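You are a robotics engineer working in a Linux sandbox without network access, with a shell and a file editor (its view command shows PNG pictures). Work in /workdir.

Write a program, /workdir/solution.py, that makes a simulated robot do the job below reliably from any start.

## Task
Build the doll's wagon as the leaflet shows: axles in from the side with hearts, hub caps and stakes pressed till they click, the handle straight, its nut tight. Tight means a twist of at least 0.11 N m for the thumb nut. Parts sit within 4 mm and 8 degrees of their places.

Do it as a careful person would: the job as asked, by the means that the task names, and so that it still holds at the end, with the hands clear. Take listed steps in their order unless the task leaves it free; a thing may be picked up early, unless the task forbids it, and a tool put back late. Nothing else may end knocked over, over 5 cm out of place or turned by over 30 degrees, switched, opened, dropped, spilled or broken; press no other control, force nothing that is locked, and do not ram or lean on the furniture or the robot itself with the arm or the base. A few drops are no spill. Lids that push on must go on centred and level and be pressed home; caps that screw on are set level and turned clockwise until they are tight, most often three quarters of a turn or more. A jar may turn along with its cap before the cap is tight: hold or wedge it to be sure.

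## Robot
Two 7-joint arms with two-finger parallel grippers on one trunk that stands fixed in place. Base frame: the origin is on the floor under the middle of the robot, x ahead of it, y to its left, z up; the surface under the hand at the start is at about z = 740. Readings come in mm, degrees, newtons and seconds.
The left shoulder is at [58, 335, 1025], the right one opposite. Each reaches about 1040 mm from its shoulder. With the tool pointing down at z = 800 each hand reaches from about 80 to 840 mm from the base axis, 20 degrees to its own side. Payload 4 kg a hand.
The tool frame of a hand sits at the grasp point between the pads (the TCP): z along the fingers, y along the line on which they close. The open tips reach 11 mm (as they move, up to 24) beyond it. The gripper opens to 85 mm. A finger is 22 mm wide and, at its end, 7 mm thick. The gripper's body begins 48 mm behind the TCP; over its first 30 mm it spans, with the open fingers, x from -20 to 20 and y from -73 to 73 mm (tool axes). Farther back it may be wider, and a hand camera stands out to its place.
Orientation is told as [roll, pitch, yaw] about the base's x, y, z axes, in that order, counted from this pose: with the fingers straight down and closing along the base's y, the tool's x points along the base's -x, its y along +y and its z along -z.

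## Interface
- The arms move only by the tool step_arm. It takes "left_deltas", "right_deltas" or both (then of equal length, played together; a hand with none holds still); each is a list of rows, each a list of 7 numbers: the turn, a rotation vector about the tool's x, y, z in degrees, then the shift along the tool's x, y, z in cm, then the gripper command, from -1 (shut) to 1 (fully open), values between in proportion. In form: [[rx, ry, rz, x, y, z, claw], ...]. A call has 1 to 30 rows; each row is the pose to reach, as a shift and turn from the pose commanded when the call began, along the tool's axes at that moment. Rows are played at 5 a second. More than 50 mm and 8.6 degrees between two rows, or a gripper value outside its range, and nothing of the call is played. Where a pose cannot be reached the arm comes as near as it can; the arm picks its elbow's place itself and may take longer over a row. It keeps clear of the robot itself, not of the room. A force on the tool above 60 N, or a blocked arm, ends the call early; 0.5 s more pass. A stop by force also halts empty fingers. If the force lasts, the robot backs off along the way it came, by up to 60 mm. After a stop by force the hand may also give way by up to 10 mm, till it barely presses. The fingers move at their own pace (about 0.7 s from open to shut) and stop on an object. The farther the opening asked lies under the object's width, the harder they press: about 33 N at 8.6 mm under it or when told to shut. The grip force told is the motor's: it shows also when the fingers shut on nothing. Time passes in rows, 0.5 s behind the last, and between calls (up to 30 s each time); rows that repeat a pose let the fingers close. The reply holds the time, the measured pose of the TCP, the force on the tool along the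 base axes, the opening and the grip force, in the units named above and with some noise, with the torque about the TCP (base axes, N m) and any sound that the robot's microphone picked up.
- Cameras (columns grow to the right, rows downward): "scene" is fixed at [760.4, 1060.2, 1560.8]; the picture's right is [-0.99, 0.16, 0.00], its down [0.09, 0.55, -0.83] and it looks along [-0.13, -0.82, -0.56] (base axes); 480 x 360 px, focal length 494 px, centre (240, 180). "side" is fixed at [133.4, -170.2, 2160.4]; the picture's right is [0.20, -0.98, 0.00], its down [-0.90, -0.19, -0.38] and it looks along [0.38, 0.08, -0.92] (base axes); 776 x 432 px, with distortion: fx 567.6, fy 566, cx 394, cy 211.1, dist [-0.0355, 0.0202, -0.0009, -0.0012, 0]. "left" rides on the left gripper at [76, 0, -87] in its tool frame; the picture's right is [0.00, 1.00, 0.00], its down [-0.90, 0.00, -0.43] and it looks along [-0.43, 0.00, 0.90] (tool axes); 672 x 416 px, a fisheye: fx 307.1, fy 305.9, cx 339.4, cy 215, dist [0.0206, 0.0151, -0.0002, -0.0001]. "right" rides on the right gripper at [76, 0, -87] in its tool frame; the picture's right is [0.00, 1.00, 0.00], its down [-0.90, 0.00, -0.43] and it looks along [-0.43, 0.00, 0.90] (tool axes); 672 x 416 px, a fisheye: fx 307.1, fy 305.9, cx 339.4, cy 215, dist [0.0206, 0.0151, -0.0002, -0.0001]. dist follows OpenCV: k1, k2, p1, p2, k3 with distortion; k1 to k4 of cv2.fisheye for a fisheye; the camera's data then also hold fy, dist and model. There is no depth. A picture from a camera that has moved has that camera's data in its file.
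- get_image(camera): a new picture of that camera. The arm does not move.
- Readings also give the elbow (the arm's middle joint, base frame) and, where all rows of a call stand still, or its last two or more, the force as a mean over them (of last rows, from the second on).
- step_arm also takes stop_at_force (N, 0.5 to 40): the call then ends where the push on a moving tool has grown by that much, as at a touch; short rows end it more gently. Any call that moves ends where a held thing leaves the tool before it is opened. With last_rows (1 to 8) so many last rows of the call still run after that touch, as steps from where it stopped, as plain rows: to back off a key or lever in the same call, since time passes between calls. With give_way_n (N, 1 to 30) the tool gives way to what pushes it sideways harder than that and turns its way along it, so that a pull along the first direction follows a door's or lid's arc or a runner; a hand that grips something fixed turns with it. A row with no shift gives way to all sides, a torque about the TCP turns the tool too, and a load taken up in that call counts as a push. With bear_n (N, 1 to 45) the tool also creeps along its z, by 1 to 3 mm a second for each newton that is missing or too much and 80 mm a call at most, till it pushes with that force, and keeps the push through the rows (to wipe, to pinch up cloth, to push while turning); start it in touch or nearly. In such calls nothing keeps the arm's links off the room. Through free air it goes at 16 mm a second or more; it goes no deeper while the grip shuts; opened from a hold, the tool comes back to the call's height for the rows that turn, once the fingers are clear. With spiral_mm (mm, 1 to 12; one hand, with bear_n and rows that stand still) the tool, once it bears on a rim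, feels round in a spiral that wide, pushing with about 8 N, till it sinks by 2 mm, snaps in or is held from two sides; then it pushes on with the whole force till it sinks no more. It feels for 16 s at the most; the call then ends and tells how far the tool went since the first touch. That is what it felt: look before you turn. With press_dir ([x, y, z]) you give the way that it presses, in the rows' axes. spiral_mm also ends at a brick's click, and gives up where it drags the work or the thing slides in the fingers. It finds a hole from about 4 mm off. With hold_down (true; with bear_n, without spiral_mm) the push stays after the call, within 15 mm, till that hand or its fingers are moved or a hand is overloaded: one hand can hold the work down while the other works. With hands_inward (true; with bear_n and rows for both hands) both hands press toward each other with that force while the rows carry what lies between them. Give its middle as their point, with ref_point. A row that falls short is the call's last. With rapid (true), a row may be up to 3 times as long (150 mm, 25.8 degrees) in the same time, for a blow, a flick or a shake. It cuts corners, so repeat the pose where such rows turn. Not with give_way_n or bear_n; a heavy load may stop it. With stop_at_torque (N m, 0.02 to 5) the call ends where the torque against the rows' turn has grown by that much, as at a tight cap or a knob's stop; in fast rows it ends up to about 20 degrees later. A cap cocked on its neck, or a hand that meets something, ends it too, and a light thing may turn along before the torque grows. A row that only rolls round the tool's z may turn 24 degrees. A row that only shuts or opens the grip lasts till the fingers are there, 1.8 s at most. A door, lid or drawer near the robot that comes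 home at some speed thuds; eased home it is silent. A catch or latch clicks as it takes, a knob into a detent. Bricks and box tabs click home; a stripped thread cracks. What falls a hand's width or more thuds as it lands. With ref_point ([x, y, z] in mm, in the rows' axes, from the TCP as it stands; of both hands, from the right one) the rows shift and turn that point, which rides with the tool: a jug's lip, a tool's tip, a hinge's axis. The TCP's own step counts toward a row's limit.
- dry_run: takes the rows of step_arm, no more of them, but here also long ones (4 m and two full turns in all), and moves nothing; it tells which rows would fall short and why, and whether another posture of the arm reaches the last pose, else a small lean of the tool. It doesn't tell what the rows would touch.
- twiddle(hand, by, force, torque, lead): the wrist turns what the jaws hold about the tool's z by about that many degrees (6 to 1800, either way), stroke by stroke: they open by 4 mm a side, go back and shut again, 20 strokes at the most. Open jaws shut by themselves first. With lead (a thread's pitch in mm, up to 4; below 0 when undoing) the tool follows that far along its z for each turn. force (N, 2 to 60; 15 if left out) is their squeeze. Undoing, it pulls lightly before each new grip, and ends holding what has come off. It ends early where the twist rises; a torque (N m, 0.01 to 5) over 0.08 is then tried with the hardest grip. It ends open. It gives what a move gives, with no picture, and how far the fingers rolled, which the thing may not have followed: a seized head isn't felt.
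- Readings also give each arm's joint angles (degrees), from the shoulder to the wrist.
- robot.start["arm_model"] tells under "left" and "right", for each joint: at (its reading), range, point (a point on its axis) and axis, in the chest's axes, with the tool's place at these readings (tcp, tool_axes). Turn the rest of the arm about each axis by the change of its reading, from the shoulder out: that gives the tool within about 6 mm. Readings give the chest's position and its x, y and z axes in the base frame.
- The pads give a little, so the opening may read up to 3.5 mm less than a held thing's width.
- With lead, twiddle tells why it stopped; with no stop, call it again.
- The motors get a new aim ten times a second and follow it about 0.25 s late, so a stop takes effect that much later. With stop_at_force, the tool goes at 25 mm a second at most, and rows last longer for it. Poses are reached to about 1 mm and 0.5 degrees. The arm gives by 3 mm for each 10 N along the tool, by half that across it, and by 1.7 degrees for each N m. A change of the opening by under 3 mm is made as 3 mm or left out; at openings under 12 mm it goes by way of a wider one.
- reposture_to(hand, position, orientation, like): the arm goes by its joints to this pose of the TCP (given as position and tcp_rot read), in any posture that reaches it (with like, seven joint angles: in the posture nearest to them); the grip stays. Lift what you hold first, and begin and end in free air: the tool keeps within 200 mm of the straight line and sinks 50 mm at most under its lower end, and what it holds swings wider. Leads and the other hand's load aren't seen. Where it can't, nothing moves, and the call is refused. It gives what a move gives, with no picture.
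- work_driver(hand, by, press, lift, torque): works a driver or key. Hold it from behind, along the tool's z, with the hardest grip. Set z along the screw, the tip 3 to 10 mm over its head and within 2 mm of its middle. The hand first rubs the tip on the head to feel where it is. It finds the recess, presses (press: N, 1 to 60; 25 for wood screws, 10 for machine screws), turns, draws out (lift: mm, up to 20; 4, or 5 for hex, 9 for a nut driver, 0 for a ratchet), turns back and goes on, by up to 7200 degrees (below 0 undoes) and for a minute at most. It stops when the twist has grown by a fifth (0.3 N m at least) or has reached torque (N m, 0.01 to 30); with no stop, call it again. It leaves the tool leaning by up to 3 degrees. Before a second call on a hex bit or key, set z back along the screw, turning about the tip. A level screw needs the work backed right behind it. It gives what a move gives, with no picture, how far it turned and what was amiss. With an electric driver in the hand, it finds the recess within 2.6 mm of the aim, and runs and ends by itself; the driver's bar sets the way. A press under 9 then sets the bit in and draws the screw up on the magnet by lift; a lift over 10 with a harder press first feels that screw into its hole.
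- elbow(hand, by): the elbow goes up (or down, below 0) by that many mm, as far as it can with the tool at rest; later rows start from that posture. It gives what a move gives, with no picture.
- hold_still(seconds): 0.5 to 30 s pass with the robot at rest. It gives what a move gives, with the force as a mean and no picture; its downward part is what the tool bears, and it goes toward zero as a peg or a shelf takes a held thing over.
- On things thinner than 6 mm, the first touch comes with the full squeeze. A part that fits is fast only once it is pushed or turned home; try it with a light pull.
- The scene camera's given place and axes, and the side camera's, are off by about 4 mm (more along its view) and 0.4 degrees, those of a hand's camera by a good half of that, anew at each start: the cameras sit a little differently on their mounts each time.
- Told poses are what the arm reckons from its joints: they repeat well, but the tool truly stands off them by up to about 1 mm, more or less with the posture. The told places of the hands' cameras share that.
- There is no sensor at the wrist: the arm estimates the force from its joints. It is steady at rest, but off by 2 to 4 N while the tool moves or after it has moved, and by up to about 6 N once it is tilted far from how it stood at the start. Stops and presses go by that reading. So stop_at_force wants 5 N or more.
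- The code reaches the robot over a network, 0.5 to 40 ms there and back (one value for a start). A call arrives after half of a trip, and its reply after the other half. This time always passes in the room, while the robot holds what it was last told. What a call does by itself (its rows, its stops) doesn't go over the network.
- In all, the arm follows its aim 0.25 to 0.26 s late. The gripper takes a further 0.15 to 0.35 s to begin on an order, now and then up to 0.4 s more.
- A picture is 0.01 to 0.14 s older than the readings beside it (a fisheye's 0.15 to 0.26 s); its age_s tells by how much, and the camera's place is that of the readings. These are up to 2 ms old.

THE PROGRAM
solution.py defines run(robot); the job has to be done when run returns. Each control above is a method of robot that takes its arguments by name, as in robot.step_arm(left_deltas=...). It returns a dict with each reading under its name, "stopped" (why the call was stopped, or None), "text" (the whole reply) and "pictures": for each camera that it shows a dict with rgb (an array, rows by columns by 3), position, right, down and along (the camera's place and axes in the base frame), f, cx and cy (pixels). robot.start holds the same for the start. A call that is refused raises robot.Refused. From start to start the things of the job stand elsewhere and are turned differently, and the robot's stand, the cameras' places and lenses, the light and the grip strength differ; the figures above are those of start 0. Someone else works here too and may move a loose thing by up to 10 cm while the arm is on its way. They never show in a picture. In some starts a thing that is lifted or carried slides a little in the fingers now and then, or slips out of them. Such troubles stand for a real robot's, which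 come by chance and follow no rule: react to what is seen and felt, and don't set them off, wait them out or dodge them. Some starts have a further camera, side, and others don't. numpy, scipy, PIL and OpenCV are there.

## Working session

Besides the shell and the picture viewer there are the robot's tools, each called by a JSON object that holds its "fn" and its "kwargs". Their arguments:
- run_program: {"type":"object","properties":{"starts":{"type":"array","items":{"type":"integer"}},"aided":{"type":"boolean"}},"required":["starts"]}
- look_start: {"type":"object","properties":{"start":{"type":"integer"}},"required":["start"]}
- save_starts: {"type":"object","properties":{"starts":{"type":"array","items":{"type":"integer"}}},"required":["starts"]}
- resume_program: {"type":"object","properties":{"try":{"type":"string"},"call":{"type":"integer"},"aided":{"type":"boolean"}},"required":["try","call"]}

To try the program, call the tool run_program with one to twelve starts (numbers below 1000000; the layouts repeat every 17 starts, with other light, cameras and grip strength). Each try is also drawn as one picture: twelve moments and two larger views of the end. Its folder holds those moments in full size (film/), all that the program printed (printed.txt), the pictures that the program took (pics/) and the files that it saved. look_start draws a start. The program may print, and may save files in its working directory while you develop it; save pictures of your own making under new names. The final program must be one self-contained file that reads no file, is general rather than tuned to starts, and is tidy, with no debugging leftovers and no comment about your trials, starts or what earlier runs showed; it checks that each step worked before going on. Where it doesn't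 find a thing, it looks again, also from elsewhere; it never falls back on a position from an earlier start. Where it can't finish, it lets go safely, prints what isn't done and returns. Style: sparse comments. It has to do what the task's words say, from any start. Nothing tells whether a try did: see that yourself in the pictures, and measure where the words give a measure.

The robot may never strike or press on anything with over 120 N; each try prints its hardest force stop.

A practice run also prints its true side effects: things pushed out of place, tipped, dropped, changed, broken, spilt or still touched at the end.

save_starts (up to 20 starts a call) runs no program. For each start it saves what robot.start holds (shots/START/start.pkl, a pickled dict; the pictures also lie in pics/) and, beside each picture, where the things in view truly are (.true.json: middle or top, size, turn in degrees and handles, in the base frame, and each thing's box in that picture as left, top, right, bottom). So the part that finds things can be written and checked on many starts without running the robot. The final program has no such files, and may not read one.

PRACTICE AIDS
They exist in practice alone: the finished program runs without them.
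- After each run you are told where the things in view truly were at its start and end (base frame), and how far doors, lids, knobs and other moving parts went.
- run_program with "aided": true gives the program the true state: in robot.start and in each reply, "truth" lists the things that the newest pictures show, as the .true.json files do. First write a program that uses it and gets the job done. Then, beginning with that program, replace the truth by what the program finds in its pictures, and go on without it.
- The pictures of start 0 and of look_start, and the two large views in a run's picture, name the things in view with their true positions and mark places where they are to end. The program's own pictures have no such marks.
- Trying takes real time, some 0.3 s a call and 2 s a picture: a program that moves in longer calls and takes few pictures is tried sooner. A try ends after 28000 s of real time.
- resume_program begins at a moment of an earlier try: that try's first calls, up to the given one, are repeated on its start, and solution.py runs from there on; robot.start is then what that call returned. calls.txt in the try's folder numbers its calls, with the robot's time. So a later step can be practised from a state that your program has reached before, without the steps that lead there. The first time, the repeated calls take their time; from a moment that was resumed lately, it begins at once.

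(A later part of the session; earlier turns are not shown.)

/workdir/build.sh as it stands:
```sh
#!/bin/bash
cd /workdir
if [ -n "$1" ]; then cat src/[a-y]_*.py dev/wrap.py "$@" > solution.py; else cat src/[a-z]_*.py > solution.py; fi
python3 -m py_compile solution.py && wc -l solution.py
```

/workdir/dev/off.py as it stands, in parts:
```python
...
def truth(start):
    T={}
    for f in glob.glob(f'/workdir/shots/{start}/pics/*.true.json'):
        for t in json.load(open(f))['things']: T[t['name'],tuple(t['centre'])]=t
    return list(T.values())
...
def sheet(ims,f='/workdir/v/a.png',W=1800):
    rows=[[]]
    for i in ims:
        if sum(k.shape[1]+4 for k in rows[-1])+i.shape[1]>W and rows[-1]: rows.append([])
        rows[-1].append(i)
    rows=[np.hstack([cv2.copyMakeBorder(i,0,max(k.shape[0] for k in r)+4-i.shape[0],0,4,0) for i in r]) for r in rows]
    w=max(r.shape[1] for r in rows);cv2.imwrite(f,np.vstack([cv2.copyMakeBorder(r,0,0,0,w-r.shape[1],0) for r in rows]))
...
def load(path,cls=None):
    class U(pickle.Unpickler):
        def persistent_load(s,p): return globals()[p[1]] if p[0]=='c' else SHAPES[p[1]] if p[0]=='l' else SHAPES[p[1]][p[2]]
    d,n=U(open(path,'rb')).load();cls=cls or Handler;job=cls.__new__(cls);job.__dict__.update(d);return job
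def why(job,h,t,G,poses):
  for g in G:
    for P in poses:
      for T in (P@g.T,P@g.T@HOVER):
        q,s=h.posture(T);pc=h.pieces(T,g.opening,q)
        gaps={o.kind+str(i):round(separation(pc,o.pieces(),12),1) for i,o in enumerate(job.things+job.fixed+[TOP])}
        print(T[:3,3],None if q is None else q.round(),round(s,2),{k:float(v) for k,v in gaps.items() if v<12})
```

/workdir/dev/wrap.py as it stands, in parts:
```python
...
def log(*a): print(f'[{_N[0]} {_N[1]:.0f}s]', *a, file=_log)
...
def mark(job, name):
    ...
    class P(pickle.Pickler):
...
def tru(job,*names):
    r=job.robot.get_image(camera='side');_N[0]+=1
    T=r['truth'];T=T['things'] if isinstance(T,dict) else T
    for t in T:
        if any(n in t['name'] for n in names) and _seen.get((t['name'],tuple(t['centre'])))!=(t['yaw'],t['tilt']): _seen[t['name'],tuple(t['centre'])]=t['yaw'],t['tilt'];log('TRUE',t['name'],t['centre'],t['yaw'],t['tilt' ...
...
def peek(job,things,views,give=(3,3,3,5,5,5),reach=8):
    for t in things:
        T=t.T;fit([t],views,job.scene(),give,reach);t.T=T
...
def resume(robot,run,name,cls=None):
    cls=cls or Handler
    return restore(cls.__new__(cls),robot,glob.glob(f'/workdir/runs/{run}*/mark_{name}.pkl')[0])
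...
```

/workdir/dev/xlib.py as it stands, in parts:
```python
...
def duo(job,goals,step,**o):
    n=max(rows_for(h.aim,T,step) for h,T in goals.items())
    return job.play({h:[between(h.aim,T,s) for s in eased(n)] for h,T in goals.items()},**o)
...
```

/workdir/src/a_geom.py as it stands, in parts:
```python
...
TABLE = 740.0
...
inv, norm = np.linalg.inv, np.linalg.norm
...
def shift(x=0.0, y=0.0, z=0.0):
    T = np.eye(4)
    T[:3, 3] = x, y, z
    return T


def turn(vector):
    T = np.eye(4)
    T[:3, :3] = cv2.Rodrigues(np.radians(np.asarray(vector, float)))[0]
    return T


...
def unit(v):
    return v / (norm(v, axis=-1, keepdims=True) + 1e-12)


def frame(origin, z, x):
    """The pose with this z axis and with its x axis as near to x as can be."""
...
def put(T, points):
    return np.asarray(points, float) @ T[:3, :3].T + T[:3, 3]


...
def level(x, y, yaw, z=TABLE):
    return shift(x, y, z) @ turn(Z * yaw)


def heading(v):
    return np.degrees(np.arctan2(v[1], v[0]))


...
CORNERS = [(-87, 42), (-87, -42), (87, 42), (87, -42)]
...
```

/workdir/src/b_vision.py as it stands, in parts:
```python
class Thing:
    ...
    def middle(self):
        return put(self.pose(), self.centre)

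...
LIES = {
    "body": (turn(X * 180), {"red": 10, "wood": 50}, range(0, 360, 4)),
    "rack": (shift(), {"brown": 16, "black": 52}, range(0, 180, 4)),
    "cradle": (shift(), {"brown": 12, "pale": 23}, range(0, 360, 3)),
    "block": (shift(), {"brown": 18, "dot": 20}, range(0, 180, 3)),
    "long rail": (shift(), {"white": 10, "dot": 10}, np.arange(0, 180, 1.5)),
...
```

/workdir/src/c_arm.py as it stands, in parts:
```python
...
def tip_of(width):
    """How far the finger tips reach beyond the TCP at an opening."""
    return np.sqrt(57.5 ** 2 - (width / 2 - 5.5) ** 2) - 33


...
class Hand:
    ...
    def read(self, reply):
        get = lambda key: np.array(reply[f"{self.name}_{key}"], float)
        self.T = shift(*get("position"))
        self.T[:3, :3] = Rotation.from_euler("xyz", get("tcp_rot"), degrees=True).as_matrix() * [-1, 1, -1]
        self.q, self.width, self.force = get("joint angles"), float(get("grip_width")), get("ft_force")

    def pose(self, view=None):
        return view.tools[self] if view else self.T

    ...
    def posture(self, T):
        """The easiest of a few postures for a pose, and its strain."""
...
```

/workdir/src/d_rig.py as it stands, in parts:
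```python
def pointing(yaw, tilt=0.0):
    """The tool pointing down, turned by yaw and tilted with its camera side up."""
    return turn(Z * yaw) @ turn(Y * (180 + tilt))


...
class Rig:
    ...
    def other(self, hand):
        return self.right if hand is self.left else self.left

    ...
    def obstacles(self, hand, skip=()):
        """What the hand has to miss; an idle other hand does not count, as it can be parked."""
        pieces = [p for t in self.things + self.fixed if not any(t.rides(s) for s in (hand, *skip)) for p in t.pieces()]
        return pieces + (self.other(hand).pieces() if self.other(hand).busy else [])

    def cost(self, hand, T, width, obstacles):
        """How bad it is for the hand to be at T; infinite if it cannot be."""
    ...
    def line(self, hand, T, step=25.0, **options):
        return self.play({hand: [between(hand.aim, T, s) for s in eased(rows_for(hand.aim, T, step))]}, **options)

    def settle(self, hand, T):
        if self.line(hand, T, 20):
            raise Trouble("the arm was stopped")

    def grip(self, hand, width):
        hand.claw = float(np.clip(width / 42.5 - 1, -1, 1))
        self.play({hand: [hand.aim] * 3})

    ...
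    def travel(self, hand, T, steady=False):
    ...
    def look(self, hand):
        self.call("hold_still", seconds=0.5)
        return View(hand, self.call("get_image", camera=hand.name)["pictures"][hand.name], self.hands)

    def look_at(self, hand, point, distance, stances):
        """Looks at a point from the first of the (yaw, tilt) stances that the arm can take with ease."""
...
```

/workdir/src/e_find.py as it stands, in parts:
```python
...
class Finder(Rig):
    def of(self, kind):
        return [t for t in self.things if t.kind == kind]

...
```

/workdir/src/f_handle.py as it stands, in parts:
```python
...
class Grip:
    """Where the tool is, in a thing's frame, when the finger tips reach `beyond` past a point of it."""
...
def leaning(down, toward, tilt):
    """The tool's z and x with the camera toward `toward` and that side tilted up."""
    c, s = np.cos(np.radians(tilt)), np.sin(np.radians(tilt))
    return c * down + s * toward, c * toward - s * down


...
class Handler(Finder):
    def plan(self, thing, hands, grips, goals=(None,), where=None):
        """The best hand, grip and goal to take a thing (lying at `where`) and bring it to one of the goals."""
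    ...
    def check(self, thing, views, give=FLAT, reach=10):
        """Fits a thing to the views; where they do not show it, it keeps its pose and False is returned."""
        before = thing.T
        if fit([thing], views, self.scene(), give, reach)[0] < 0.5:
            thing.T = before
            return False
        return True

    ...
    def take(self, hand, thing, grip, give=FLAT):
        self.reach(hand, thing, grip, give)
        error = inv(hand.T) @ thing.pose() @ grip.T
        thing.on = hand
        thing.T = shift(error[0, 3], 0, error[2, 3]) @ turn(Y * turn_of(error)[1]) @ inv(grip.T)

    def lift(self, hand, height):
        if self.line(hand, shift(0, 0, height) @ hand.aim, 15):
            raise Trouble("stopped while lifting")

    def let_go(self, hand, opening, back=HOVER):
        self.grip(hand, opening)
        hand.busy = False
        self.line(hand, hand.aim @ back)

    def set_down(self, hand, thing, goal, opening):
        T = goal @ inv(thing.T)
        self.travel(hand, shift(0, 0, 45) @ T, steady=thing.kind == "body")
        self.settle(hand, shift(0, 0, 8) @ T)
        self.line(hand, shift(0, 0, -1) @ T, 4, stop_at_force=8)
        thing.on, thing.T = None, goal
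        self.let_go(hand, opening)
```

View /workdir/runs/021_start0/film.png

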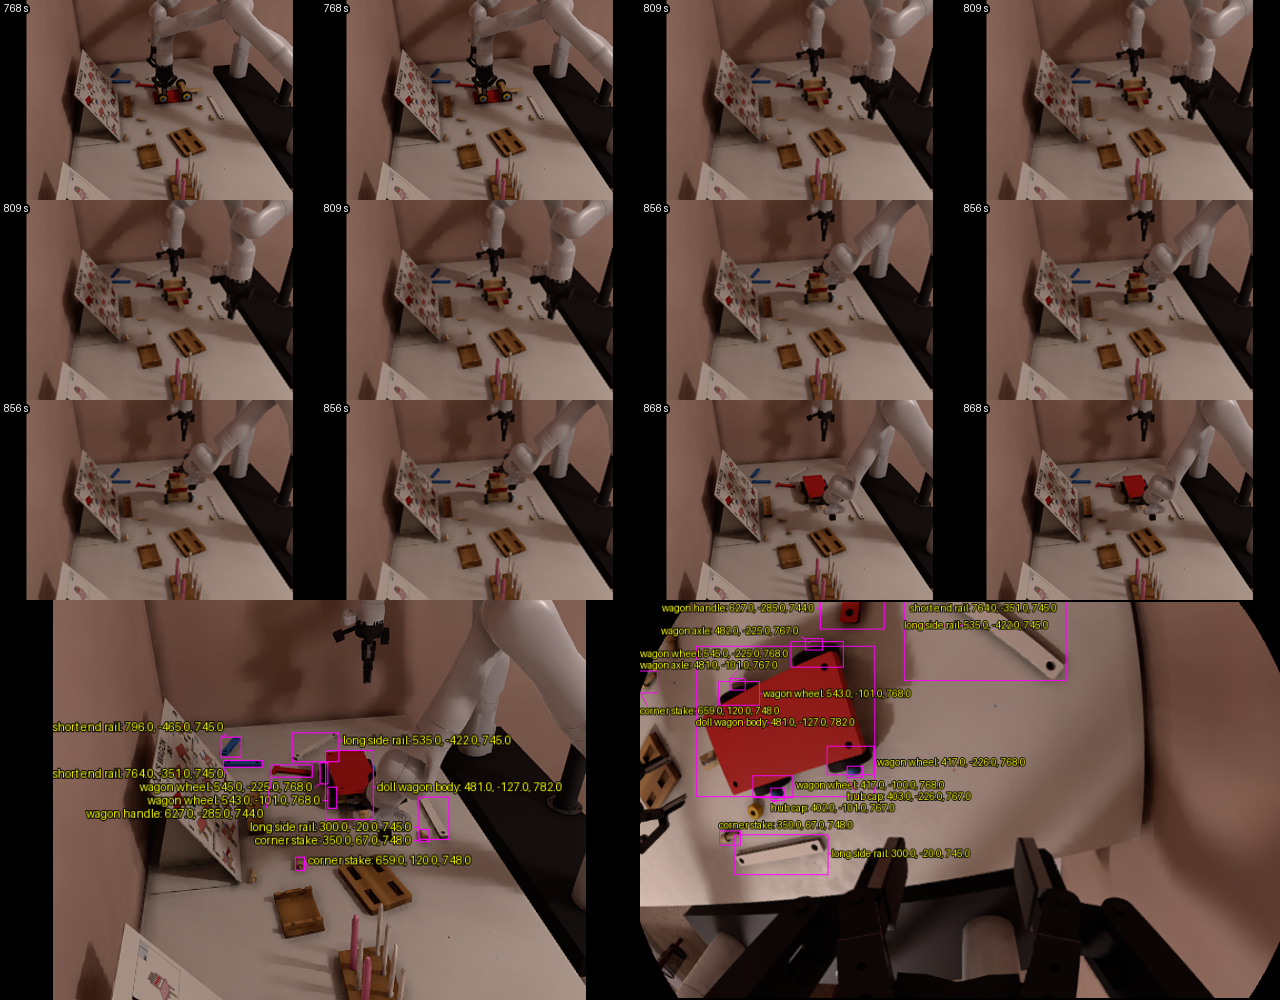

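```bash
cd /workdir && cat > dev/t8.py <<'E'
exec(open('/workdir/dev/off.py').read())
job=load('/workdir/runs/021_start0/mark_up.pkl')
for t in job.things: print(t.kind,getattr(t.on,'kind',t.on),t.middle(),round(heading(t.pose()[:3,0])),t.pose()[:3,2])
for h in job.hands: print(h.T[:3,3],h.q,h.limits.tolist())
E
python3 dev/t8.py; ls v; tail -3 runs/021_start0/calls.txt
```

```text
block None [745.13 -87.   749.3 ] 0 [-0.  0.  1.]
body None [ 480.47 -134.93  784.16] 90 [0. 0. 1.]
rack None [507.1  212.71 748.  ] 16 [-0. -0.  1.]
wheel body [ 544.16 -232.47  768.  ] 1 [-1.   -0.01  0.  ]
wheel body [ 543.26 -108.48  768.  ] 1 [-1.   -0.01  0.  ]
wheel body [ 419.16 -233.38  770.11] 1 [ 1.    0.01 -0.  ]
wheel body [ 418.27 -109.38  770.11] 1 [ 1.    0.01 -0.  ]
cradle None [678.69 266.54 751.5 ] -84 [ 0. -0.  1.]
axle body [ 480.66 -232.93  768.06] 1 [-1.   -0.01  0.  ]
axle body [ 479.77 -108.94  768.06] 1 [-1.   -0.01  0.  ]
long rail None [ 534.82 -421.52  744.41] 41 [-0. -0.  1.]
long rail None [299.53 -19.66 745.  ] 90 [0. 0. 1.]
short rail None [ 764.23 -350.31  744.59] 170 [ 0. -0.  1.]
short rail None [ 796.02 -464.36  744.93] 66 [-0.  0.  1.]
handle None [ 627.38 -285.    743.94] -21 [ 0. -0.  1.]
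nut None [349.94  -0.08 747.1 ] -1 [0. 0. 1.]
cap body [ 400.87 -109.5   768.13] 1 [ 1.    0.01 -0.  ]
cap body [ 401.76 -233.5   768.13] 1 [ 1.    0.01 -0.  ]
stake None [683.03  28.59 747.13] -49 [ 0.96 -0.25  0.14]
stake None [349.47  67.05 747.46] 91 [-0.01  0.99  0.14]
stake None [763.88 145.1  747.36] 149 [0.05 0.99 0.11]
stake None [659.17 120.64 746.59] 122 [-0.05  0.98  0.17]
[479.1  41.9 831.7] [  7.   43.   -3.3 111.5 -73.1  44.4 -36.4] [[-175.0, 175.0], [-126.0, 126.0], [-175.0, 175.0], [2.0, 145.0], [-175.0, 175.0], [-117.0, 117.0], [-175.0, 175.0]]
[ 399.6 -359.9  999.7] [  0.6   7.4   6.7 107.6  -0.9  64.9  -6.3] [[-175.0, 175.0], [-126.0, 126.0], [-175.0, 175.0], [2.0, 145.0], [-175.0, 175.0], [-117.0, 117.0], [-175.0, 175.0]]
a.png
b.png
s0_left.png
s0_right.png
s0_scene.png
s0_side.png
side_0.png
side_1.png
side_2.png
524 868.1 s hold_still
525 868.1 s get_image
526 868.3 s get_image
```

```bash
cd /workdir && cat >> dev/xlib.py <<'E'
def stake_grips(stake):
        B=inv(stake.pose())[:3,:3];down=unit((B@-Z)*[1,1,0]);G=[]
        for tilt in (38,45,52):
            z,c=leaning(down,Z,tilt);G.append(Grip(np.array([0,0,-34.])+down*4.8,z,c,9.8,0,16,abs(tilt-45)/40,aside=11))
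        return G
def dostake(job,stake,xy,hands=None):
        body=job.body;P=body.pose()
        goals=[frame(put(P,(*xy,-2)),-Z,turn(Z*a)[:3,0]) for a in range(0,360,15)]
        t=time.time();c=job.plan(stake,hands or job.hands,stake_grips(stake),goals);log('plan',time.time()-t)
        if c is None: log('NO PLAN',stake.middle());return False
        h,g,goal=c;o=job.other(h);rel=inv(P)@goal
        job.take(h,stake,g,(10,10,.3,2,2,15));job.lift(h,60);peek(job,[stake],[job.look(h)],(2,.5,2,1,3,1));tru(job,'stake')
        T=lambda gap:shift(0,0,gap+2)@body.pose()@rel@inv(stake.T)
        job.travel(h,T(30));h.busy=True
        a=heading(h.T[:3,2])
        vo=job.look_at(o,put(P,(*xy,10)),200,[(a+b,t) for t in (-20,0,15) for b in (90,-90,60,-60,120,-120)])
        v=job.look(h);V=[x for x in (v,vo) if x];job.check(body,V,(5,5,1,.5,.5,3));peek(job,[stake],[v],(2,.5,2,1,3,1));job.check(stake,V,(2,.5,2,1,5,1))
        job.settle(h,T(4));tru(job,'stake');log('seat',job.line(h,T(-9),1.5,stop_at_force=5),h.T[:3,3]-T(0)[:3,3],job.reply.get('heard'));tru(job,'stake','body')
        stake.on=body;stake.T=shift(0,0,-2)@rel;job.let_go(h,26);peek(job,[stake],[job.look(h)]);tru(job,'stake','body')
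        return True
E
cat > dev/x4.py <<'E'
@guarded
def run(robot):
        job=resume(robot,'021','up');L,R=job.hands;body=job.body
        body.T=level(481,-163,90,TABLE+70.5)
        for t in job.things:
            if t.kind=='wheel': t.T[2,3]=-42.5
        job.lift(L,80)
        v=job.look_at(L,body.middle(),250,[(a,0) for a in (90,60,120)]);job.check(body,[v],(9,9,1,.5,.5,5))
        S=job.of('stake')
        for s in S: log(s.middle(),s.pose()[:3,2]*57)
        todo=list(CORNERS)
        for s in S:
            for xy in todo:
                if dostake(job,s,xy): todo.remove(xy);mark(job,f'stake{4-len(todo)}');break
            if len(todo)==2: break
E
./build.sh dev/xlib.py dev/x4.py
```

```text
1194 solution.py
```

{"fn": "resume_program", "kwargs": {"try": "021_start0", "call": 526, "aided": true}}

```text
start 0: the program ran to its end; ended at 973 s after 65 calls; force stops 0; side effects: none; picture: runs/022_start0/film.png
truly, at the start (base frame, mm): doll wagon body middle [614.0, -65.0, 768.0], turned 93.0 degrees; wagon axle middle [657.0, 260.0, 761.0], turned -174.0 degrees; wagon wheel middle [468.0, 244.0, 774.0], turned -74.0 degrees; wagon wheel middle [491.0, 168.0, 774.0], turned -74.0 degrees; wagon axle middle [701.0, 264.0, 761.0], turned -174.0 degrees; wagon wheel middle [522.0, 260.0, 774.0], turned -74.0 degrees; wagon wheel middle [544.0, 183.0, 774.0], turned -74.0 degrees; long side rail middle [481.0, -10.0, 745.0], turned 82.0 degrees; short end rail middle [764.0, -351.0, 745.0], turned 170.0 degrees; long side rail middle [535.0, -422.0, 745.0], turned 41.0 degrees; short end rail middle [796.0, -465.0, 745.0], turned 66.0 degrees; wagon handle middle [627.0, -285.0, 744.0], turned -21.0 degrees; hub cap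 middle [792.0, 281.0, 746.0], turned -40.0 degrees; hub cap middle [789.0, 204.0, 746.0], turned 96.0 degrees; corner stake middle [659.0, 120.0, 748.0], turned -23.0 degrees; corner stake middle [495.0, -133.0, 748.0], turned -82.0 degrees
truly, at the end (base frame, mm): doll wagon body middle [480.0, -127.0, 782.0], turned 90.0 degrees; wagon axle middle [482.0, -225.0, 767.0], turned 92.0 degrees; wagon wheel middle [543.0, -101.0, 768.0], turned -90.0 degrees; wagon wheel middle [545.0, -223.0, 768.0], turned -90.0 degrees; wagon axle middle [480.0, -101.0, 767.0], turned 90.0 degrees; wagon wheel middle [417.0, -100.0, 768.0], turned -90.0 degrees; wagon wheel middle [417.0, -226.0, 768.0], turned -89.0 degrees; long side rail middle [300.0, -20.0, 745.0], turned 90.0 degrees; short end rail middle [764.0, -351.0, 745.0], turned 170.0 degrees; long side rail middle [535.0, -422.0, 745.0], turned 41.0 degrees; short end rail middle [796.0, -465.0, 745.0], turned 66.0 degrees; wagon handle middle [627.0, -285.0, 744.0], turned -21.0 degrees; hub cap middle [403.0, -226.0, 767.0], turned 91.0 degrees; hub cap middle [401.0, -100.0, 767.0], turned -90.0 degrees; corner stake middle [659.0, 120.0, 748.0], turned -23.0 degrees; corner stake middle [524.0, -249.0, 827.0], turned 179.0 degrees
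```

```bash
cd /workdir && ./lg 022 "" 190 | grep -v "hold_" | head -90
```

```text
[527 871s] step_ l 9 [478.7 42. 911.7] w 50.3 F [-0.8 2.5 -0.5] 
[528 874s] step_ l 16 [458.1 -62. 905.2] w 50.3 F [-0.9 1.9 0.6] 
[529 878s] step_ l 16 [ 481.2 -147.1 927. ] w 50.3 F [0.1 2.1 0.2] 
[531 879s] fit#103 body on - q=0.98 moved [-0.3 -0.4 -0.9] [-0.1 -0.1 0. ] at [ 480.7 -127.4 781.7]
[531 879s] [683. 28.6 747.1] [ 54.7 -14.1 7.9]
[531 879s] [349.5 67.1 747.5] [-0.7 56.4 7.9]
[531 879s] [763.9 145.1 747.4] [ 2.9 56.6 6.4]
[531 879s] [659.2 120.6 746.6] [-3. 56.1 9.9]
[531 879s] plan 0.07203006744384766
[532 881s] step_ r 3 [ 399.4 -360.2 999.8] w 55.6 F [ 0.3 -0.6 -0.2] 
[533 885s] step_ l 20 [ 399.1 360.6 1000.9] w 50.3 F [-0.2 0.4 0.8] 
[534 889s] step_ r 14 [ 566.7 -278.4 918.1] w 55.6 F [-1.5 -1.1 -0.4] 
[535 892s] step_ r 13 [611. 47.5 803.7] w 55.6 F [-0.1 -2.8 -1.6] 
[536 894s] repos r 0 [611.8 47.3 804. ] w 55.6 F [-0.9 -3.1 -1.9] 
[538 895s] fit#104 stake on - q=0.91 moved [-0.5 -0. 0. ] [-0. -0.3 0.4] at [682.5 28.6 747.1]
[539 897s] step_ r 3 [611.6 47.1 803.6] w 25.7 F [-0.6 -3.2 -1.8] 
[540 898s] step_ r 5 [633.8 40.7 785.5] w 25.7 F [-1.9 -0.1 -0.6] 
[541 900s] step_ r 7 [661.6 33.8 764.5] w 25.7 F [-2.3 -0.9 -0.7] {'stop_at_force': 12} 
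[542 902s] step_ r 3 [660.4 33.6 764.5] w 9.2 F [-1.2 -1. -0.8] 
[543 904s] step_ r 8 [661. 33.7 824. ] w 9.2 F [-2.2 -1.5 -3.6] 
[545 905s] fit#105 stake on right q=1.00 moved [0.7 0.4 0.7] [-0.3 -0.4 0.3] at [683.9 27.6 806.9]
[546 905s] TRUE corner stake [659.0, 120.0, 748.0] -23.0 98
[546 905s] TRUE corner stake [350.0, 67.0, 748.0] 179.0 98
[547 909s] step_ r 17 [ 483.1 -321.6 849.9] w 9.2 F [ 0.1 -0.4 -0.1] 
[548 913s] step_ r 16 [ 436.6 -271.4 1014.2] w 9.2 F [-0.7 -0.4 -2.2] 
[549 915s] repos r 0 [ 436.6 -270.3 1014. ] w 9.2 F [-0.2 1.1 -2.6] 
[550 917s] step_ r 8 [ 436.6 -270.2 883.4] w 9.2 F [-0.4 0.7 -0.1] 
[552 918s] fit#106 body on - q=0.69 moved [ 0.7 0.1 -0.3] [-0.1 -0.2 -0.3] at [ 481.4 -127.3 781.4]
[552 918s] fit#107 stake on right q=0.92 moved [0.8 0.3 0.2] [-0.2 -0.3 0.2] at [ 438.4 -250.5 863.1]
[552 918s] fit#108 stake on right q=0.92 moved [0.9 0.4 0.1] [-0.2 -0.6 0.3] at [ 438.3 -250.6 863.1]
[553 920s] step_ r 5 [ 436.9 -269.1 857.9] w 9.2 F [-0.5 -0.2 0.4] 
[555 923s] step_ r 12 [ 437. -269.4 847.1] w 9.2 F [ 0.4 -0.1 2.9] {'stop_at_force': 5}  stopped in row 12 (right hand): FORCE
[555 923s] seat stopped in row 12 (right hand): FORCE
[556 923s] TRUE doll wagon body [481.0, -127.0, 782.0] 90.0 0
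[557 925s] step_ r 3 [ 437. -269.4 847.1] w 26.0 F [ 0.2 -0.2 1.3] 
[558 926s] step_ r 6 [ 432.6 -314.9 893.5] w 26.0 F [-1.1 0.9 -2.8] 
[560 928s] fit#109 stake on body q=0.93 moved [-1.3 -0.1 -1.9] [ 0.2 -0.2 -0.5] at [ 438.7 -251.3 827.6]
[561 928s] MARK stake1 real 58
[561 928s] plan 0.07721400260925293
[562 929s] step_ l 3 [ 399.9 360.2 1001. ] w 55.6 F [-0.6 0.9 0.9] 
[563 933s] step_ r 15 [ 400.8 -360.1 999.8] w 26.0 F [-0.6 1. -2.4] 
[564 936s] step_ l 14 [446.9 178.3 920.1] w 55.6 F [-0.5 2.7 1.3] 
[565 940s] step_ l 14 [349.9 -6.9 803.3] w 55.6 F [0.8 0.1 0.4] 
[566 941s] repos l 0 [350.4 -6.8 803.9] w 55.6 F [ 0.6 -0.1 0.8] 
[568 942s] fit#110 stake on - q=0.93 moved [ 0.5 -0. -0. ] [ 0. -0. 0.1] at [350. 67. 747.5]
[569 944s] step_ l 3 [350.4 -6.8 803.8] w 25.7 F [ 0.6 -0.1 0.7] 
[570 946s] step_ l 5 [350.5 16.9 785.6] w 25.7 F [ 0.9 -0.4 0.4] 
[571 948s] step_ l 7 [350.7 44.8 764.7] w 25.7 F [-0.2 0.1 -0.1] {'stop_at_force': 12} 
[572 950s] step_ l 3 [350.7 44.8 764.7] w 9.2 F [-0.2 0.1 -0.2] 
[573 952s] step_ l 8 [350.4 44.6 825.5] w 9.2 F [-0.4 0.3 0. ] 
[575 953s] fit#111 stake on left q=0.94 moved [0.5 0.3 0.3] [-0.3 -0.6 0.3] at [350.3 67.6 808. ]
[576 953s] TRUE corner stake [350.0, 67.0, 808.0] 178.0 97
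[576 953s] TRUE corner stake [764.0, 145.0, 748.0] -26.0 98
[576 953s] TRUE corner stake [439.0, -250.0, 827.0] -82.0 0
[577 954s] step_ l 5 [350.2 44.4 884.9] w 9.2 F [-0.4 0.9 -0.3] 
[578 959s] step_ l 20 [ 527.9 -230.8 942.8] w 9.2 F [-1.7 2.4 -1. ] 
[579 961s] repos l 0 [ 527.8 -231.1 944. ] w 9.2 F [-1.6 1.8 0. ] 
[580 963s] step_ l 5 [ 528. -230.4 882.8] w 9.2 F [-1.5 2.3 -0.3] 
[582 964s] fit#112 body on - q=0.91 moved [0.5 2.2 0.2] [-0.1 0.3 0.3] at [ 481.9 -125.1 781.6]
[582 964s] fit#113 stake on left q=0.92 moved [ 0.8 0.2 -0.1] [-0.3 -0.6 0.3] at [ 522.9 -249.6 862.9]
[582 964s] fit#114 stake on left q=0.95 moved [ 0.8 0.2 -0.1] [-0.3 -1.2 0.3] at [ 522.9 -249.6 862.8]
[583 965s] step_ l 5 [ 528.6 -229. 858.3] w 9.2 F [-0.4 2.4 0.8] 
[584 965s] TRUE corner stake [523.0, -248.0, 839.0] 179.0 0
[585 968s] step_ l 12 [ 528.8 -230. 846.8] w 9.2 F [-0.8 3.3 1.6] {'stop_at_force': 5} 
[585 968s] seat None [-0.1 -0.6 -7.7] None
[586 968s] TRUE doll wagon body [480.0, -127.0, 782.0] 90.0 0
[586 968s] TRUE corner stake [524.0, -249.0, 827.0] 179.0 0
[587 970s] step_ l 3 [ 528.8 -229.4 845.4] w 26.0 F [-0.3 2.9 0.2] 
[588 972s] step_ l 6 [ 540.7 -185.2 892.1] w 26.0 F [-1.1 1.4 0.1] 
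[590 972s] fit#115 stake on body q=0.96 moved [ 0.1 0.1 -3.5] [-0.3 0.4 0.1] at [ 524. -247.8 826.6]
[591 972s] MARK stake2 real 77
```

```bash
cd /workdir && cat >> dev/xlib.py <<'E'
def pressstakes(job,pair):
        L,R=job.hands;body=job.body
        tops=sorted([put(s.pose(),(0,0,-48)) for s in pair],key=lambda p:-p[1]);A={}
        for h,p in zip(job.hands,tops):
            job.grip(h,0);u=unit((p-np.mean(tops,0))*[1,1,0])
            c=[(job.cost(h,T,0,job.obstacles(h,pair))+abs(a)/200,i,T) for i,a in enumerate((0,-30,30,-60,60,-90,90)) for T in [frame(p+Z*(tip_of(0)+5),-Z,turn(Z*a)[:3,:3]@u)]]
            A[h]=min(c)[2];job.travel(h,shift(0,0,30)@A[h]);h.busy=True;job.settle(h,A[h])
        for h in A: log('touch',job.line(h,shift(0,0,-6)@A[h],1.5,stop_at_force=5),h.T[:3,3]-A[h][:3,3],h.force)
        for d in (7,8,9,10,11,12,13,14,15,16):
            duo(job,{h:shift(0,0,-d)@A[h] for h in A},2);log('press',d,[h.T[2,3]-A[h][2,3] for h in A],[h.force for h in A],job.reply.get('heard'))
            if d%3==0: tru(job,'stake','body')
        duo(job,{h:shift(0,0,3)@A[h] for h in A},3);duo(job,{h:shift(0,0,50)@A[h] for h in A},20)
        for h in A: h.busy=False
        v=job.look(L);job.check(body,[v],(5,5,1,.5,.5,3));peek(job,pair,[v]);tru(job,'stake','body')
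E
cat > dev/x4.py <<'E'
@guarded
def run(robot):
        job=resume(robot,'022','stake2');L,R=job.hands;body=job.body
        todo=CORNERS[2:];job.lift(L,60)
        for s in job.of('stake')[2:]:
            v=job.look_at(R,body.middle(),250,[(a,0) for a in (-90,-60,-120)]);job.check(body,[v],(9,9,1,.5,.5,5))
            for xy in todo:
                if dostake(job,s,xy): todo.remove(xy);mark(job,f'stake{4-len(todo)}');break
        v=job.look_at(R,body.middle(),250,[(a,0) for a in (-90,-60,-120)]);job.check(body,[v],(9,9,1,.5,.5,5));mark(job,'seated')
        S=job.of('stake')
        for sy in (1,-1): pressstakes(job,[s for s in S if s.T[1,3]*sy>0])
        mark(job,'pressed')
E
./build.sh dev/xlib.py dev/x4.py
```

```text
1205 solution.py
```

{"fn": "resume_program", "kwargs": {"try": "022_start0", "call": 591, "aided": true}}

```text
start 0: the program ran to its end; ended at 994 s after 13 calls; force stops 0; side effects: none; picture: runs/023_start0/film.png
truly, at the start (base frame, mm): doll wagon body middle [614.0, -65.0, 768.0], turned 93.0 degrees; wagon axle middle [657.0, 260.0, 761.0], turned -174.0 degrees; wagon wheel middle [468.0, 244.0, 774.0], turned -74.0 degrees; wagon wheel middle [491.0, 168.0, 774.0], turned -74.0 degrees; wagon axle middle [701.0, 264.0, 761.0], turned -174.0 degrees; wagon wheel middle [522.0, 260.0, 774.0], turned -74.0 degrees; wagon wheel middle [544.0, 183.0, 774.0], turned -74.0 degrees; long side rail middle [481.0, -10.0, 745.0], turned 82.0 degrees; short end rail middle [764.0, -351.0, 745.0], turned 170.0 degrees; long side rail middle [535.0, -422.0, 745.0], turned 41.0 degrees; short end rail middle [796.0, -465.0, 745.0], turned 66.0 degrees; wagon handle middle [627.0, -285.0, 744.0], turned -21.0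 degrees; hub cap middle [792.0, 281.0, 746.0], turned -40.0 degrees; hub cap middle [789.0, 204.0, 746.0], turned 96.0 degrees; corner stake middle [659.0, 120.0, 748.0], turned -23.0 degrees; corner stake middle [495.0, -133.0, 748.0], turned -82.0 degrees
truly, at the end (base frame, mm): doll wagon body middle [480.0, -127.0, 782.0], turned 90.0 degrees; wagon axle middle [482.0, -225.0, 767.0], turned 92.0 degrees; wagon wheel middle [543.0, -101.0, 768.0], turned -90.0 degrees; wagon wheel middle [545.0, -223.0, 768.0], turned -90.0 degrees; wagon axle middle [480.0, -101.0, 767.0], turned 90.0 degrees; wagon wheel middle [417.0, -100.0, 768.0], turned -90.0 degrees; wagon wheel middle [417.0, -226.0, 768.0], turned -89.0 degrees; long side rail middle [300.0, -20.0, 745.0], turned 90.0 degrees; short end rail middle [764.0, -351.0, 745.0], turned 170.0 degrees; long side rail middle [535.0, -422.0, 745.0], turned 41.0 degrees; short end rail middle [796.0, -465.0, 745.0], turned 66.0 degrees; wagon handle middle [627.0, -285.0, 744.0], turned -21.0 degrees; hub cap middle [403.0, -226.0, 767.0], turned 91.0 degrees; hub cap middle [401.0, -100.0, 767.0], turned -90.0 degrees; corner stake middle [659.0, 120.0, 748.0], turned -23.0 degrees; corner stake middle [524.0, -249.0, 827.0], turned 179.0 degrees
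^^^
  File "solution.py", line 1204, in run
    for sy in (1,-1): pressstakes(job,[s for s in S if s.T[1,3]*sy>0])
                      ~~~~~~~~~~~^^^^^^^^^^^^^^^^^^^^^^^^^^^^^^^^^^^^^
  File "solution.py", line 1186, in pressstakes
    A[h]=min(c)[2];job.travel(h,shift(0,0,30)@A[h]);h.busy=True;job.settle(h,A[h])
                   ~~~~~~~~~~^^^^^^^^^^^^^^^^^^^^^^
  File "solution.py", line 756, in travel
    raise Trouble("a place is out of reach")
<run_path>.Trouble: a place is out of reach
```

```bash
cd /workdir && ./lg 023 "" 190 | grep -v "hold_" | head -30; cat > dev/t8.py <<'E'
exec(open('/workdir/dev/off.py').read())
exec(open('/workdir/dev/xlib.py').read())
job=load('/workdir/runs/023_start0/mark_seated.pkl')
L,R=job.hands
for s in job.of('stake')[2:]:
    for h in job.hands: print(h.name);why(job,h,s,stake_grips(s),[s.pose()])
E
python3 dev/t8.py
```

```text
[592 975s] step_ l 8 [ 540.7 -185.9 952.4] w 26.0 F [-0.8 2.3 -0.3] 
[593 980s] step_ l 20 [ 399.4 360.2 1000.5] w 26.0 F [ 0.8 -0.3 -0.9] 
[594 984s] step_ r 21 [ 481.1 -105. 924.8] w 26.0 F [ 0.8 -2.3 0.5] 
[595 986s] repos r 0 [ 482. -105. 926.] w 26.0 F [-0.6 -0.2 -0.7] 
[597 987s] fit#116 body on - q=0.95 moved [-1.2 -1.4 -0.3] [-0. -0.1 0.5] at [ 480.7 -126.5 781.3]
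[597 987s] plan 0.012176036834716797
[597 987s] NO PLAN [763.9 145.1 747.4]
[597 987s] plan 0.011115789413452148
[597 987s] NO PLAN [763.9 145.1 747.4]
[598 989s] step_ r 4 [ 480.6 -106. 925.8] w 26.0 F [-0.8 0.8 0.1] 
[600 990s] fit#117 body on - q=0.95 moved [ 0.1 -0. -0. ] [ 0.1 -0.1 -0. ] at [ 480.8 -126.5 781.3]
[600 990s] plan 0.009145259857177734
[600 990s] NO PLAN [659.2 120.6 746.6]
[600 990s] plan 0.008582592010498047
[600 990s] NO PLAN [659.2 120.6 746.6]
[601 991s] step_ r 4 [ 480.5 -106.2 924.7] w 26.0 F [-0.8 0.6 1.7] 
[603 992s] fit#118 body on - q=0.96 moved [ 0. -0.1 0. ] [-0. -0.1 0. ] at [ 480.8 -126.6 781.3]
[603 992s] MARK seated real 41
[604 994s] step_ l 3 [ 399.6 359.9 1000.4] w 0.0 F [0.6 1. 0.3] 
[604 994s] Traceback (most recent call last):
 File "solution.py", line 1053, in run
 try: f(robot)
 ~^^^^^^^
 File "solution.py", line 1204, in run
 for sy in (1,-1): pressstakes(job,[s for s in S if s.T[1,3]*sy>0])
 ~~~~~~~~~~~^^^^^^^^^^^^^^^^^^^^^^^^^^^^^^^^^^^^^
 File "solution.py", line 1186, in pressstakes
 A[h]=min(c)[2];job.travel(h,shift(0,0,30)@A[h]);h.busy=True;job.settle(h,A[h])
 ~~~~~~~~~~^^^^^^^^^^^^^^^^^^^^^^
 File "solution.py", line 756, in travel
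left
[762.92 126.43 766.66] None 9.0 {'stake20': 4.5, 'room23': -1.9, 'table24': 1.8}
[760.6   80.98 813.08] None 9.0 {}
[762.77 123.43 765.34] None 9.0 {'stake20': 6.0, 'room23': -4.2, 'table24': 1.8}
[760.18  72.68 805.87] None 9.0 {}
[762.63 120.62 763.67] None 9.0 {'stake20': 6.5, 'room23': -8.4, 'table24': 1.7}
[759.8   65.31 797.69] None 9.0 {'room23': 10.1}
right
[762.92 126.43 766.66] None 9.0 {'stake20': 4.5, 'room23': -1.9, 'table24': 1.8}
[760.6   80.98 813.08] [ 16.  78.   0.  26. -46.  67.  87.] 0.59 {}
[762.77 123.43 765.34] [ 17.  87.   0.  19. -54.  65.  91.] 0.95 {'stake20': 6.0, 'room23': -4.2, 'table24': 1.8}
[760.18  72.68 805.87] [ 13.  78.   0.  32. -56.  65.  97.] 0.29 {}
[762.63 120.62 763.67] [ 15.  88.   0.  23. -64.  64. 100.] 0.76 {'stake20': 6.5, 'room23': -8.4, 'table24': 1.7}
[759.8   65.31 797.69] [ 11.  80.   0.  35. -65.  66. 106.] 0.15 {'room23': 10.1}
left
[660.23 100.8  764.68] None 9.0 {'stake21': 4.6, 'table24': 0.4}
[662.8   52.55 808.15] None 9.0 {}
[660.38  97.89 763.18] None 9.0 {'stake21': 5.3, 'table24': 0.4}
[663.22  44.71 800.44] None 9.0 {}
[660.53  95.19 761.33] None 9.0 {'stake21': 6.8, 'table24': 0.3}
[663.58  37.87 791.82] None 9.0 {}
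right
[660.23 100.8  764.68] [ 18.  71.   0.  57. -60.  56. 113.] 0.0 {'stake21': 4.6, 'table24': 0.4}
[662.8   52.55 808.15] [ 14.  65.   0.  62. -58.  59. 114.] 0.0 {}
[660.38  97.89 763.18] [ 16.  73.   0.  58. -69.  59. 121.] 0.0 {'stake21': 5.3, 'table24': 0.4}
[663.22  44.71 800.44] [ 11.  68.   0.  63. -66.  63. 122.] 0.0 {}
[660.53  95.19 761.33] [ 14.  76.   0.  58. -76.  64. 128.] 0.0 {'stake21': 6.8, 'table24': 0.3}
[663.58  37.87 791.82] [  9.  72.   0.  62. -73.  67. 129.] 0.0 {}
```

```bash
cd /workdir && cat >> dev/xlib.py <<'E'
def relay_stake(job,stake,xy,yaw):
        B=inv(stake.pose())[:3,:3];G=[]
        for s in (1,-1):
            for tilt in (0,15,30,-15): G.append(Grip((0,0,-15),*leaning(B@-Z,unit((B@(stake.pose()[:3,2]*[1,1,0]))*s),tilt),17,6-abs(tilt)/7,16,abs(tilt)/60))
        goal=level(*xy,yaw)@LIES['stake'][0];goal=goal@inv(frame((0,0,0),Z,B@-Z))@frame((0,0,0),Z,inv(goal)[:3,:3]@-Z)
        goal=level(*xy,yaw)@LIES['stake'][0];goal=goal@frame((0,0,0),Z,inv(goal)[:3,:3]@-Z)@inv(frame((0,0,0),Z,B@-Z))
        h,g,goal=job.plan(stake,job.hands,G,[goal])
        job.take(h,stake,g,(10,10,.3,2,2,15));job.lift(h,60);job.set_down(h,stake,goal,33);job.check(stake,[job.look(h)],(10,10,.1,.1,.1,15));tru(job,'stake')
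E
cat > dev/x4.py <<'E'
@guarded
def run(robot):
        job=resume(robot,'023','seated');L,R=job.hands;body=job.body
        todo=CORNERS[2:]
        for s in job.of('stake')[:1:-1]:
            relay_stake(job,s,(450,70),0)
            v=job.look_at(L,body.middle(),250,[(a,0) for a in (90,60,120)]);job.check(body,[v],(9,9,1,.5,.5,5))
            for xy in todo:
                if dostake(job,s,xy): todo.remove(xy);mark(job,f'stake{4-len(todo)}');break
        v=job.look_at(R,body.middle(),250,[(a,0) for a in (-90,-60,-120)]);job.check(body,[v],(9,9,1,.5,.5,5));mark(job,'seated')
        S=job.of('stake')
        for sy in (1,-1): pressstakes(job,[s for s in S if s.T[1,3]*sy>0])
        mark(job,'pressed')
E
./build.sh dev/xlib.py dev/x4.py
```

```text
1214 solution.py
```

{"fn": "resume_program", "kwargs": {"try": "023_start0", "call": 603, "aided": true}}

```text
start 0: the program ran to its end; ended at 1033 s after 23 calls; force stops 0; side effects: none; picture: runs/024_start0/film.png
truly, at the start (base frame, mm): doll wagon body middle [614.0, -65.0, 768.0], turned 93.0 degrees; wagon axle middle [657.0, 260.0, 761.0], turned -174.0 degrees; wagon wheel middle [468.0, 244.0, 774.0], turned -74.0 degrees; wagon wheel middle [491.0, 168.0, 774.0], turned -74.0 degrees; wagon axle middle [701.0, 264.0, 761.0], turned -174.0 degrees; wagon wheel middle [522.0, 260.0, 774.0], turned -74.0 degrees; wagon wheel middle [544.0, 183.0, 774.0], turned -74.0 degrees; long side rail middle [481.0, -10.0, 745.0], turned 82.0 degrees; short end rail middle [764.0, -351.0, 745.0], turned 170.0 degrees; long side rail middle [535.0, -422.0, 745.0], turned 41.0 degrees; short end rail middle [796.0, -465.0, 745.0], turned 66.0 degrees; wagon handle middle [627.0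, -285.0, 744.0], turned -21.0 degrees; hub cap middle [792.0, 281.0, 746.0], turned -40.0 degrees; hub cap middle [789.0, 204.0, 746.0], turned 96.0 degrees; corner stake middle [659.0, 120.0, 748.0], turned -23.0 degrees; corner stake middle [495.0, -133.0, 748.0], turned -82.0 degrees
truly, at the end (base frame, mm): doll wagon body middle [480.0, -127.0, 782.0], turned 90.0 degrees; wagon axle middle [482.0, -225.0, 767.0], turned 92.0 degrees; wagon wheel middle [543.0, -101.0, 768.0], turned -90.0 degrees; wagon wheel middle [545.0, -223.0, 768.0], turned -90.0 degrees; wagon axle middle [480.0, -101.0, 767.0], turned 90.0 degrees; wagon wheel middle [417.0, -100.0, 768.0], turned -90.0 degrees; wagon wheel middle [417.0, -226.0, 768.0], turned -89.0 degrees; long side rail middle [300.0, -20.0, 745.0], turned 90.0 degrees; short end rail middle [764.0, -351.0, 745.0], turned 170.0 degrees; long side rail middle [535.0, -422.0, 745.0], turned 41.0 degrees; short end rail middle [796.0, -465.0, 745.0], turned 66.0 degrees; wagon handle middle [627.0, -285.0, 744.0], turned -21.0 degrees; hub cap middle [403.0, -226.0, 767.0], turned 91.0 degrees; hub cap middle [401.0, -100.0, 767.0], turned -90.0 degrees; corner stake middle [449.0, 70.0, 748.0], turned -117.0 degrees; corner stake middle [524.0, -249.0, 827.0], turned 179.0 degrees
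Traceback (most recent call last):
  File "solution.py", line 1053, in run
    try: f(robot)
         ~^^^^^^^
  File "solution.py", line 1207, in run
    relay_stake(job,s,(450,70),0)
    ~~~~~~~~~~~^^^^^^^^^^^^^^^^^^
  File "solution.py", line 1200, in relay_stake
    h,g,goal=job.plan(stake,job.hands,G,[goal])
    ^^^^^^^^
TypeError: cannot unpack non-iterable NoneType object
```

```bash
cd /workdir && ./lg 024 "" 190 | grep -v "hold_\|step_\|repos" | head -70
```

```text
[609 1005s] fit#119 stake on - q=0.98 moved [-0.5 0.3 -0. ] [-0. 0. 1.] at [658.6 121. 746.6]
[622 1028s] fit#120 stake on - q=0.97 moved [-0.5 0.6 -0. ] [ 0. -0. 0.8] at [449.5 70.6 747.5]
[623 1028s] TRUE corner stake [449.0, 70.0, 748.0] -117.0 98
[623 1028s] TRUE corner stake [524.0, -249.0, 827.0] 179.0 0
[626 1033s] fit#121 body on - q=0.96 moved [0.2 0.3 0.6] [-0.1 -0. -0.2] at [ 481. -126.4 781.8]
[626 1033s] plan 0.03564596176147461
[626 1033s] NO PLAN [449.5 70.6 747.5]
[626 1033s] plan 0.035111188888549805
[626 1033s] NO PLAN [449.5 70.6 747.5]
[626 1033s] Traceback (most recent call last):
 File "solution.py", line 1053, in run
 try: f(robot)
 ~^^^^^^^
 File "solution.py", line 1207, in run
 relay_stake(job,s,(450,70),0)
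 ~~~~~~~~~~~^^^^^^^^^^^^^^^^^^
 File "solution.py", line 1200, in relay_stake
 h,g,goal=job.plan(stake,job.hands,G,[goal])
 ^^^^^^^^
TypeError: cannot unpack non-iterable NoneType object
```

```bash
cd /workdir && cat > dev/t8.py <<'E'
exec(open('/workdir/dev/off.py').read())
exec(open('/workdir/dev/xlib.py').read())
job=load('/workdir/runs/023_start0/mark_seated.pkl')
L,R=job.hands;P=job.body.pose()
s=job.of('stake')[3];s.T=level(450,70,0)@LIES['stake'][0]
g=stake_grips(s)[1]
why(job,L,s,[g],[s.pose()])
for xy in CORNERS[2:]:
  for h in job.hands:
    print(xy,h.name,[(a,round(float(job.cost(h,G@g.T,26,job.obstacles(h,[s]))),1)) for a in range(0,360,30) for G in [frame(put(P,(*xy,-2)),-Z,turn(Z*a)[:3,0])]])
# map of feasible tool azimuths at tilt 45 (camera up), TCP z=765
for h in (L,):
  for tilt,z in ((45,765),(-45,850),(0,760)):
    print('tilt',tilt)
    for y in (300,150,0,-150,-300):
        row=[]
        for x in (350,450,550,650,750,850):
            ok=''
            for a in range(0,360,30):
                T=shift(x,y,z)@pointing(a,tilt);st=h.posture(T)[1];ok+='#' if st<.5 else '+' if st<1 else '.'
            row.append(ok)
        print(f'{y:5}',*row)
print(pointing(0,45)[:3,2],pointing(0,45)[:3,0])
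E
python3 dev/t8.py
```

```text
[427.85  70.   764.84] [ 65.  56.   0. 135. 122.  59. 168.] 0.84 {'stake21': 4.8, 'table24': 1.6}
[375.94  70.   803.96] [ 75.  49.   0. 140. 111.  56. 170.] 0.94 {'trunk22': -14.5}
(87, 42) left [(0, 1.5), (30, inf), (60, 0.1), (90, inf), (120, inf), (150, inf), (180, inf), (210, 0.0), (240, 0.0), (270, 0.2), (300, 0.5), (330, 0.5)]
(87, 42) right [(0, 0.7), (30, inf), (60, 1.0), (90, inf), (120, 0.0), (150, 0.0), (180, 0.7), (210, inf), (240, 0.9), (270, 0.1), (300, 0.0), (330, 0.0)]
(87, -42) left [(0, 0.2), (30, 0.0), (60, 0.3), (90, inf), (120, inf), (150, inf), (180, inf), (210, inf), (240, 0.0), (270, 0.0), (300, 0.5), (330, 0.6)]
(87, -42) right [(0, 0.4), (30, inf), (60, 0.3), (90, inf), (120, 0.0), (150, 0.5), (180, inf), (210, inf), (240, inf), (270, 0.4), (300, 0.0), (330, 0.0)]
tilt 45
  300 +##+....+##+ .###....+##+ .+###+..###+ ..+###+###.. ...+##+##... ....#+.#+...
  150 ###.....##+. +##+....###. .###+++###+. ..########.. ...##++##... ....#+.#....
    0 ###+...###++ +###+++###.. .+###+###... ..+##+###... ...##.+#.... ....#.+.....
 -150 ####+####... .###+###.... ..##++##.... ...#+.#+.... ....+.#..... .....+......
 -300 .##++##..... ..##.##..... ...#.+#..... ...+.+...... .....+...... ............
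tilt -45
  300 ..+#######.. ..#########. .####..+###+ +###....+### .##......+## .#+.......##
  150 .+#######+.. .####+####+. ####...+###+ +##+....###+ +##......##+ +#........#+
    0 ####++###+.. ###+..+###++ ###....+###+ ###.....+##. +#.......##. +.........#.
 -150 ##+...+###+# ##.....###+# ##......##++ #+.......#+. #.........+. ............
 -300 #......##+.# #.......##.# #........#.+ .........+++ ...........+ ............
tilt 0
  300 ............ ++++++++++++ ############ +########### .########### ............
  150 +++++++++++. ++++++++++++ ############ ############ ++++++++++++ ............
    0 ++++++++++++ ############ ###########+ ###########. ............ ............
 -150 ##########+# ##########+# ##########++ ............ ............ ............
 -300 ##########.# ............ ............ ............ ............ ............
[-0.71  0.   -0.71] [-0.71  0.    0.71]
```

```bash
cd /workdir && cat > dev/t9.py <<'E'
exec(open('/workdir/dev/off.py').read())
ims=[]
col={'doll wagon body':(0,0,200),'wagon axle':(0,160,160),'wagon wheel':(0,0,0),'long side rail':(150,150,150),'short end rail':(200,0,0),'wagon handle':(80,80,255),'hub cap':(255,0,0),'corner stake':(0,140,0),'thumb nut':(0,180,255)}
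names=set()
for s in range(17):
    im=np.full((400,600,3),255,np.uint8);P=lambda x,y:(int(300-y/2-50),int(400-(x-200)/2))
    for x in range(200,1001,100): cv2.line(im,P(x,600),P(x,-800),(235,235,235))
    for y in range(-700,601,100): cv2.line(im,P(0,y),P(1100,y),(235,235,235) if y else (170,170,170))
    T=truth(s)
    for t in T:
        names.add(t['name']);c=t['centre'];a,b,_=t['size'];yaw=t['yaw']
        if t['name'] in('wagon axle','corner stake','wagon wheel'):
            cv2.circle(im,P(*c[:2]),5,col[t['name']],-1);continue
        pts=put(level(c[0],c[1],yaw),[(i*a/2,j*b/2,0) for i,j in((1,1),(1,-1),(-1,-1),(-1,1))])
        cv2.fillConvexPoly(im,np.array([P(*p[:2]) for p in pts]),col.get(t['name'],(0,180,255)))
    cv2.putText(im,f'{s} n={len(T)}',(5,25),0,.8,(0,0,0),2);ims.append(cv2.resize(im,None,fx=.66,fy=.66,interpolation=cv2.INTER_AREA))
sheet(ims,W=1620);print(names)
E
python3 dev/t9.py
```

```text
{'wagon wheel', 'wagon handle', 'doll wagon body', 'long side rail', 'hub cap', 'corner stake', 'wagon axle', 'short end rail'}
```

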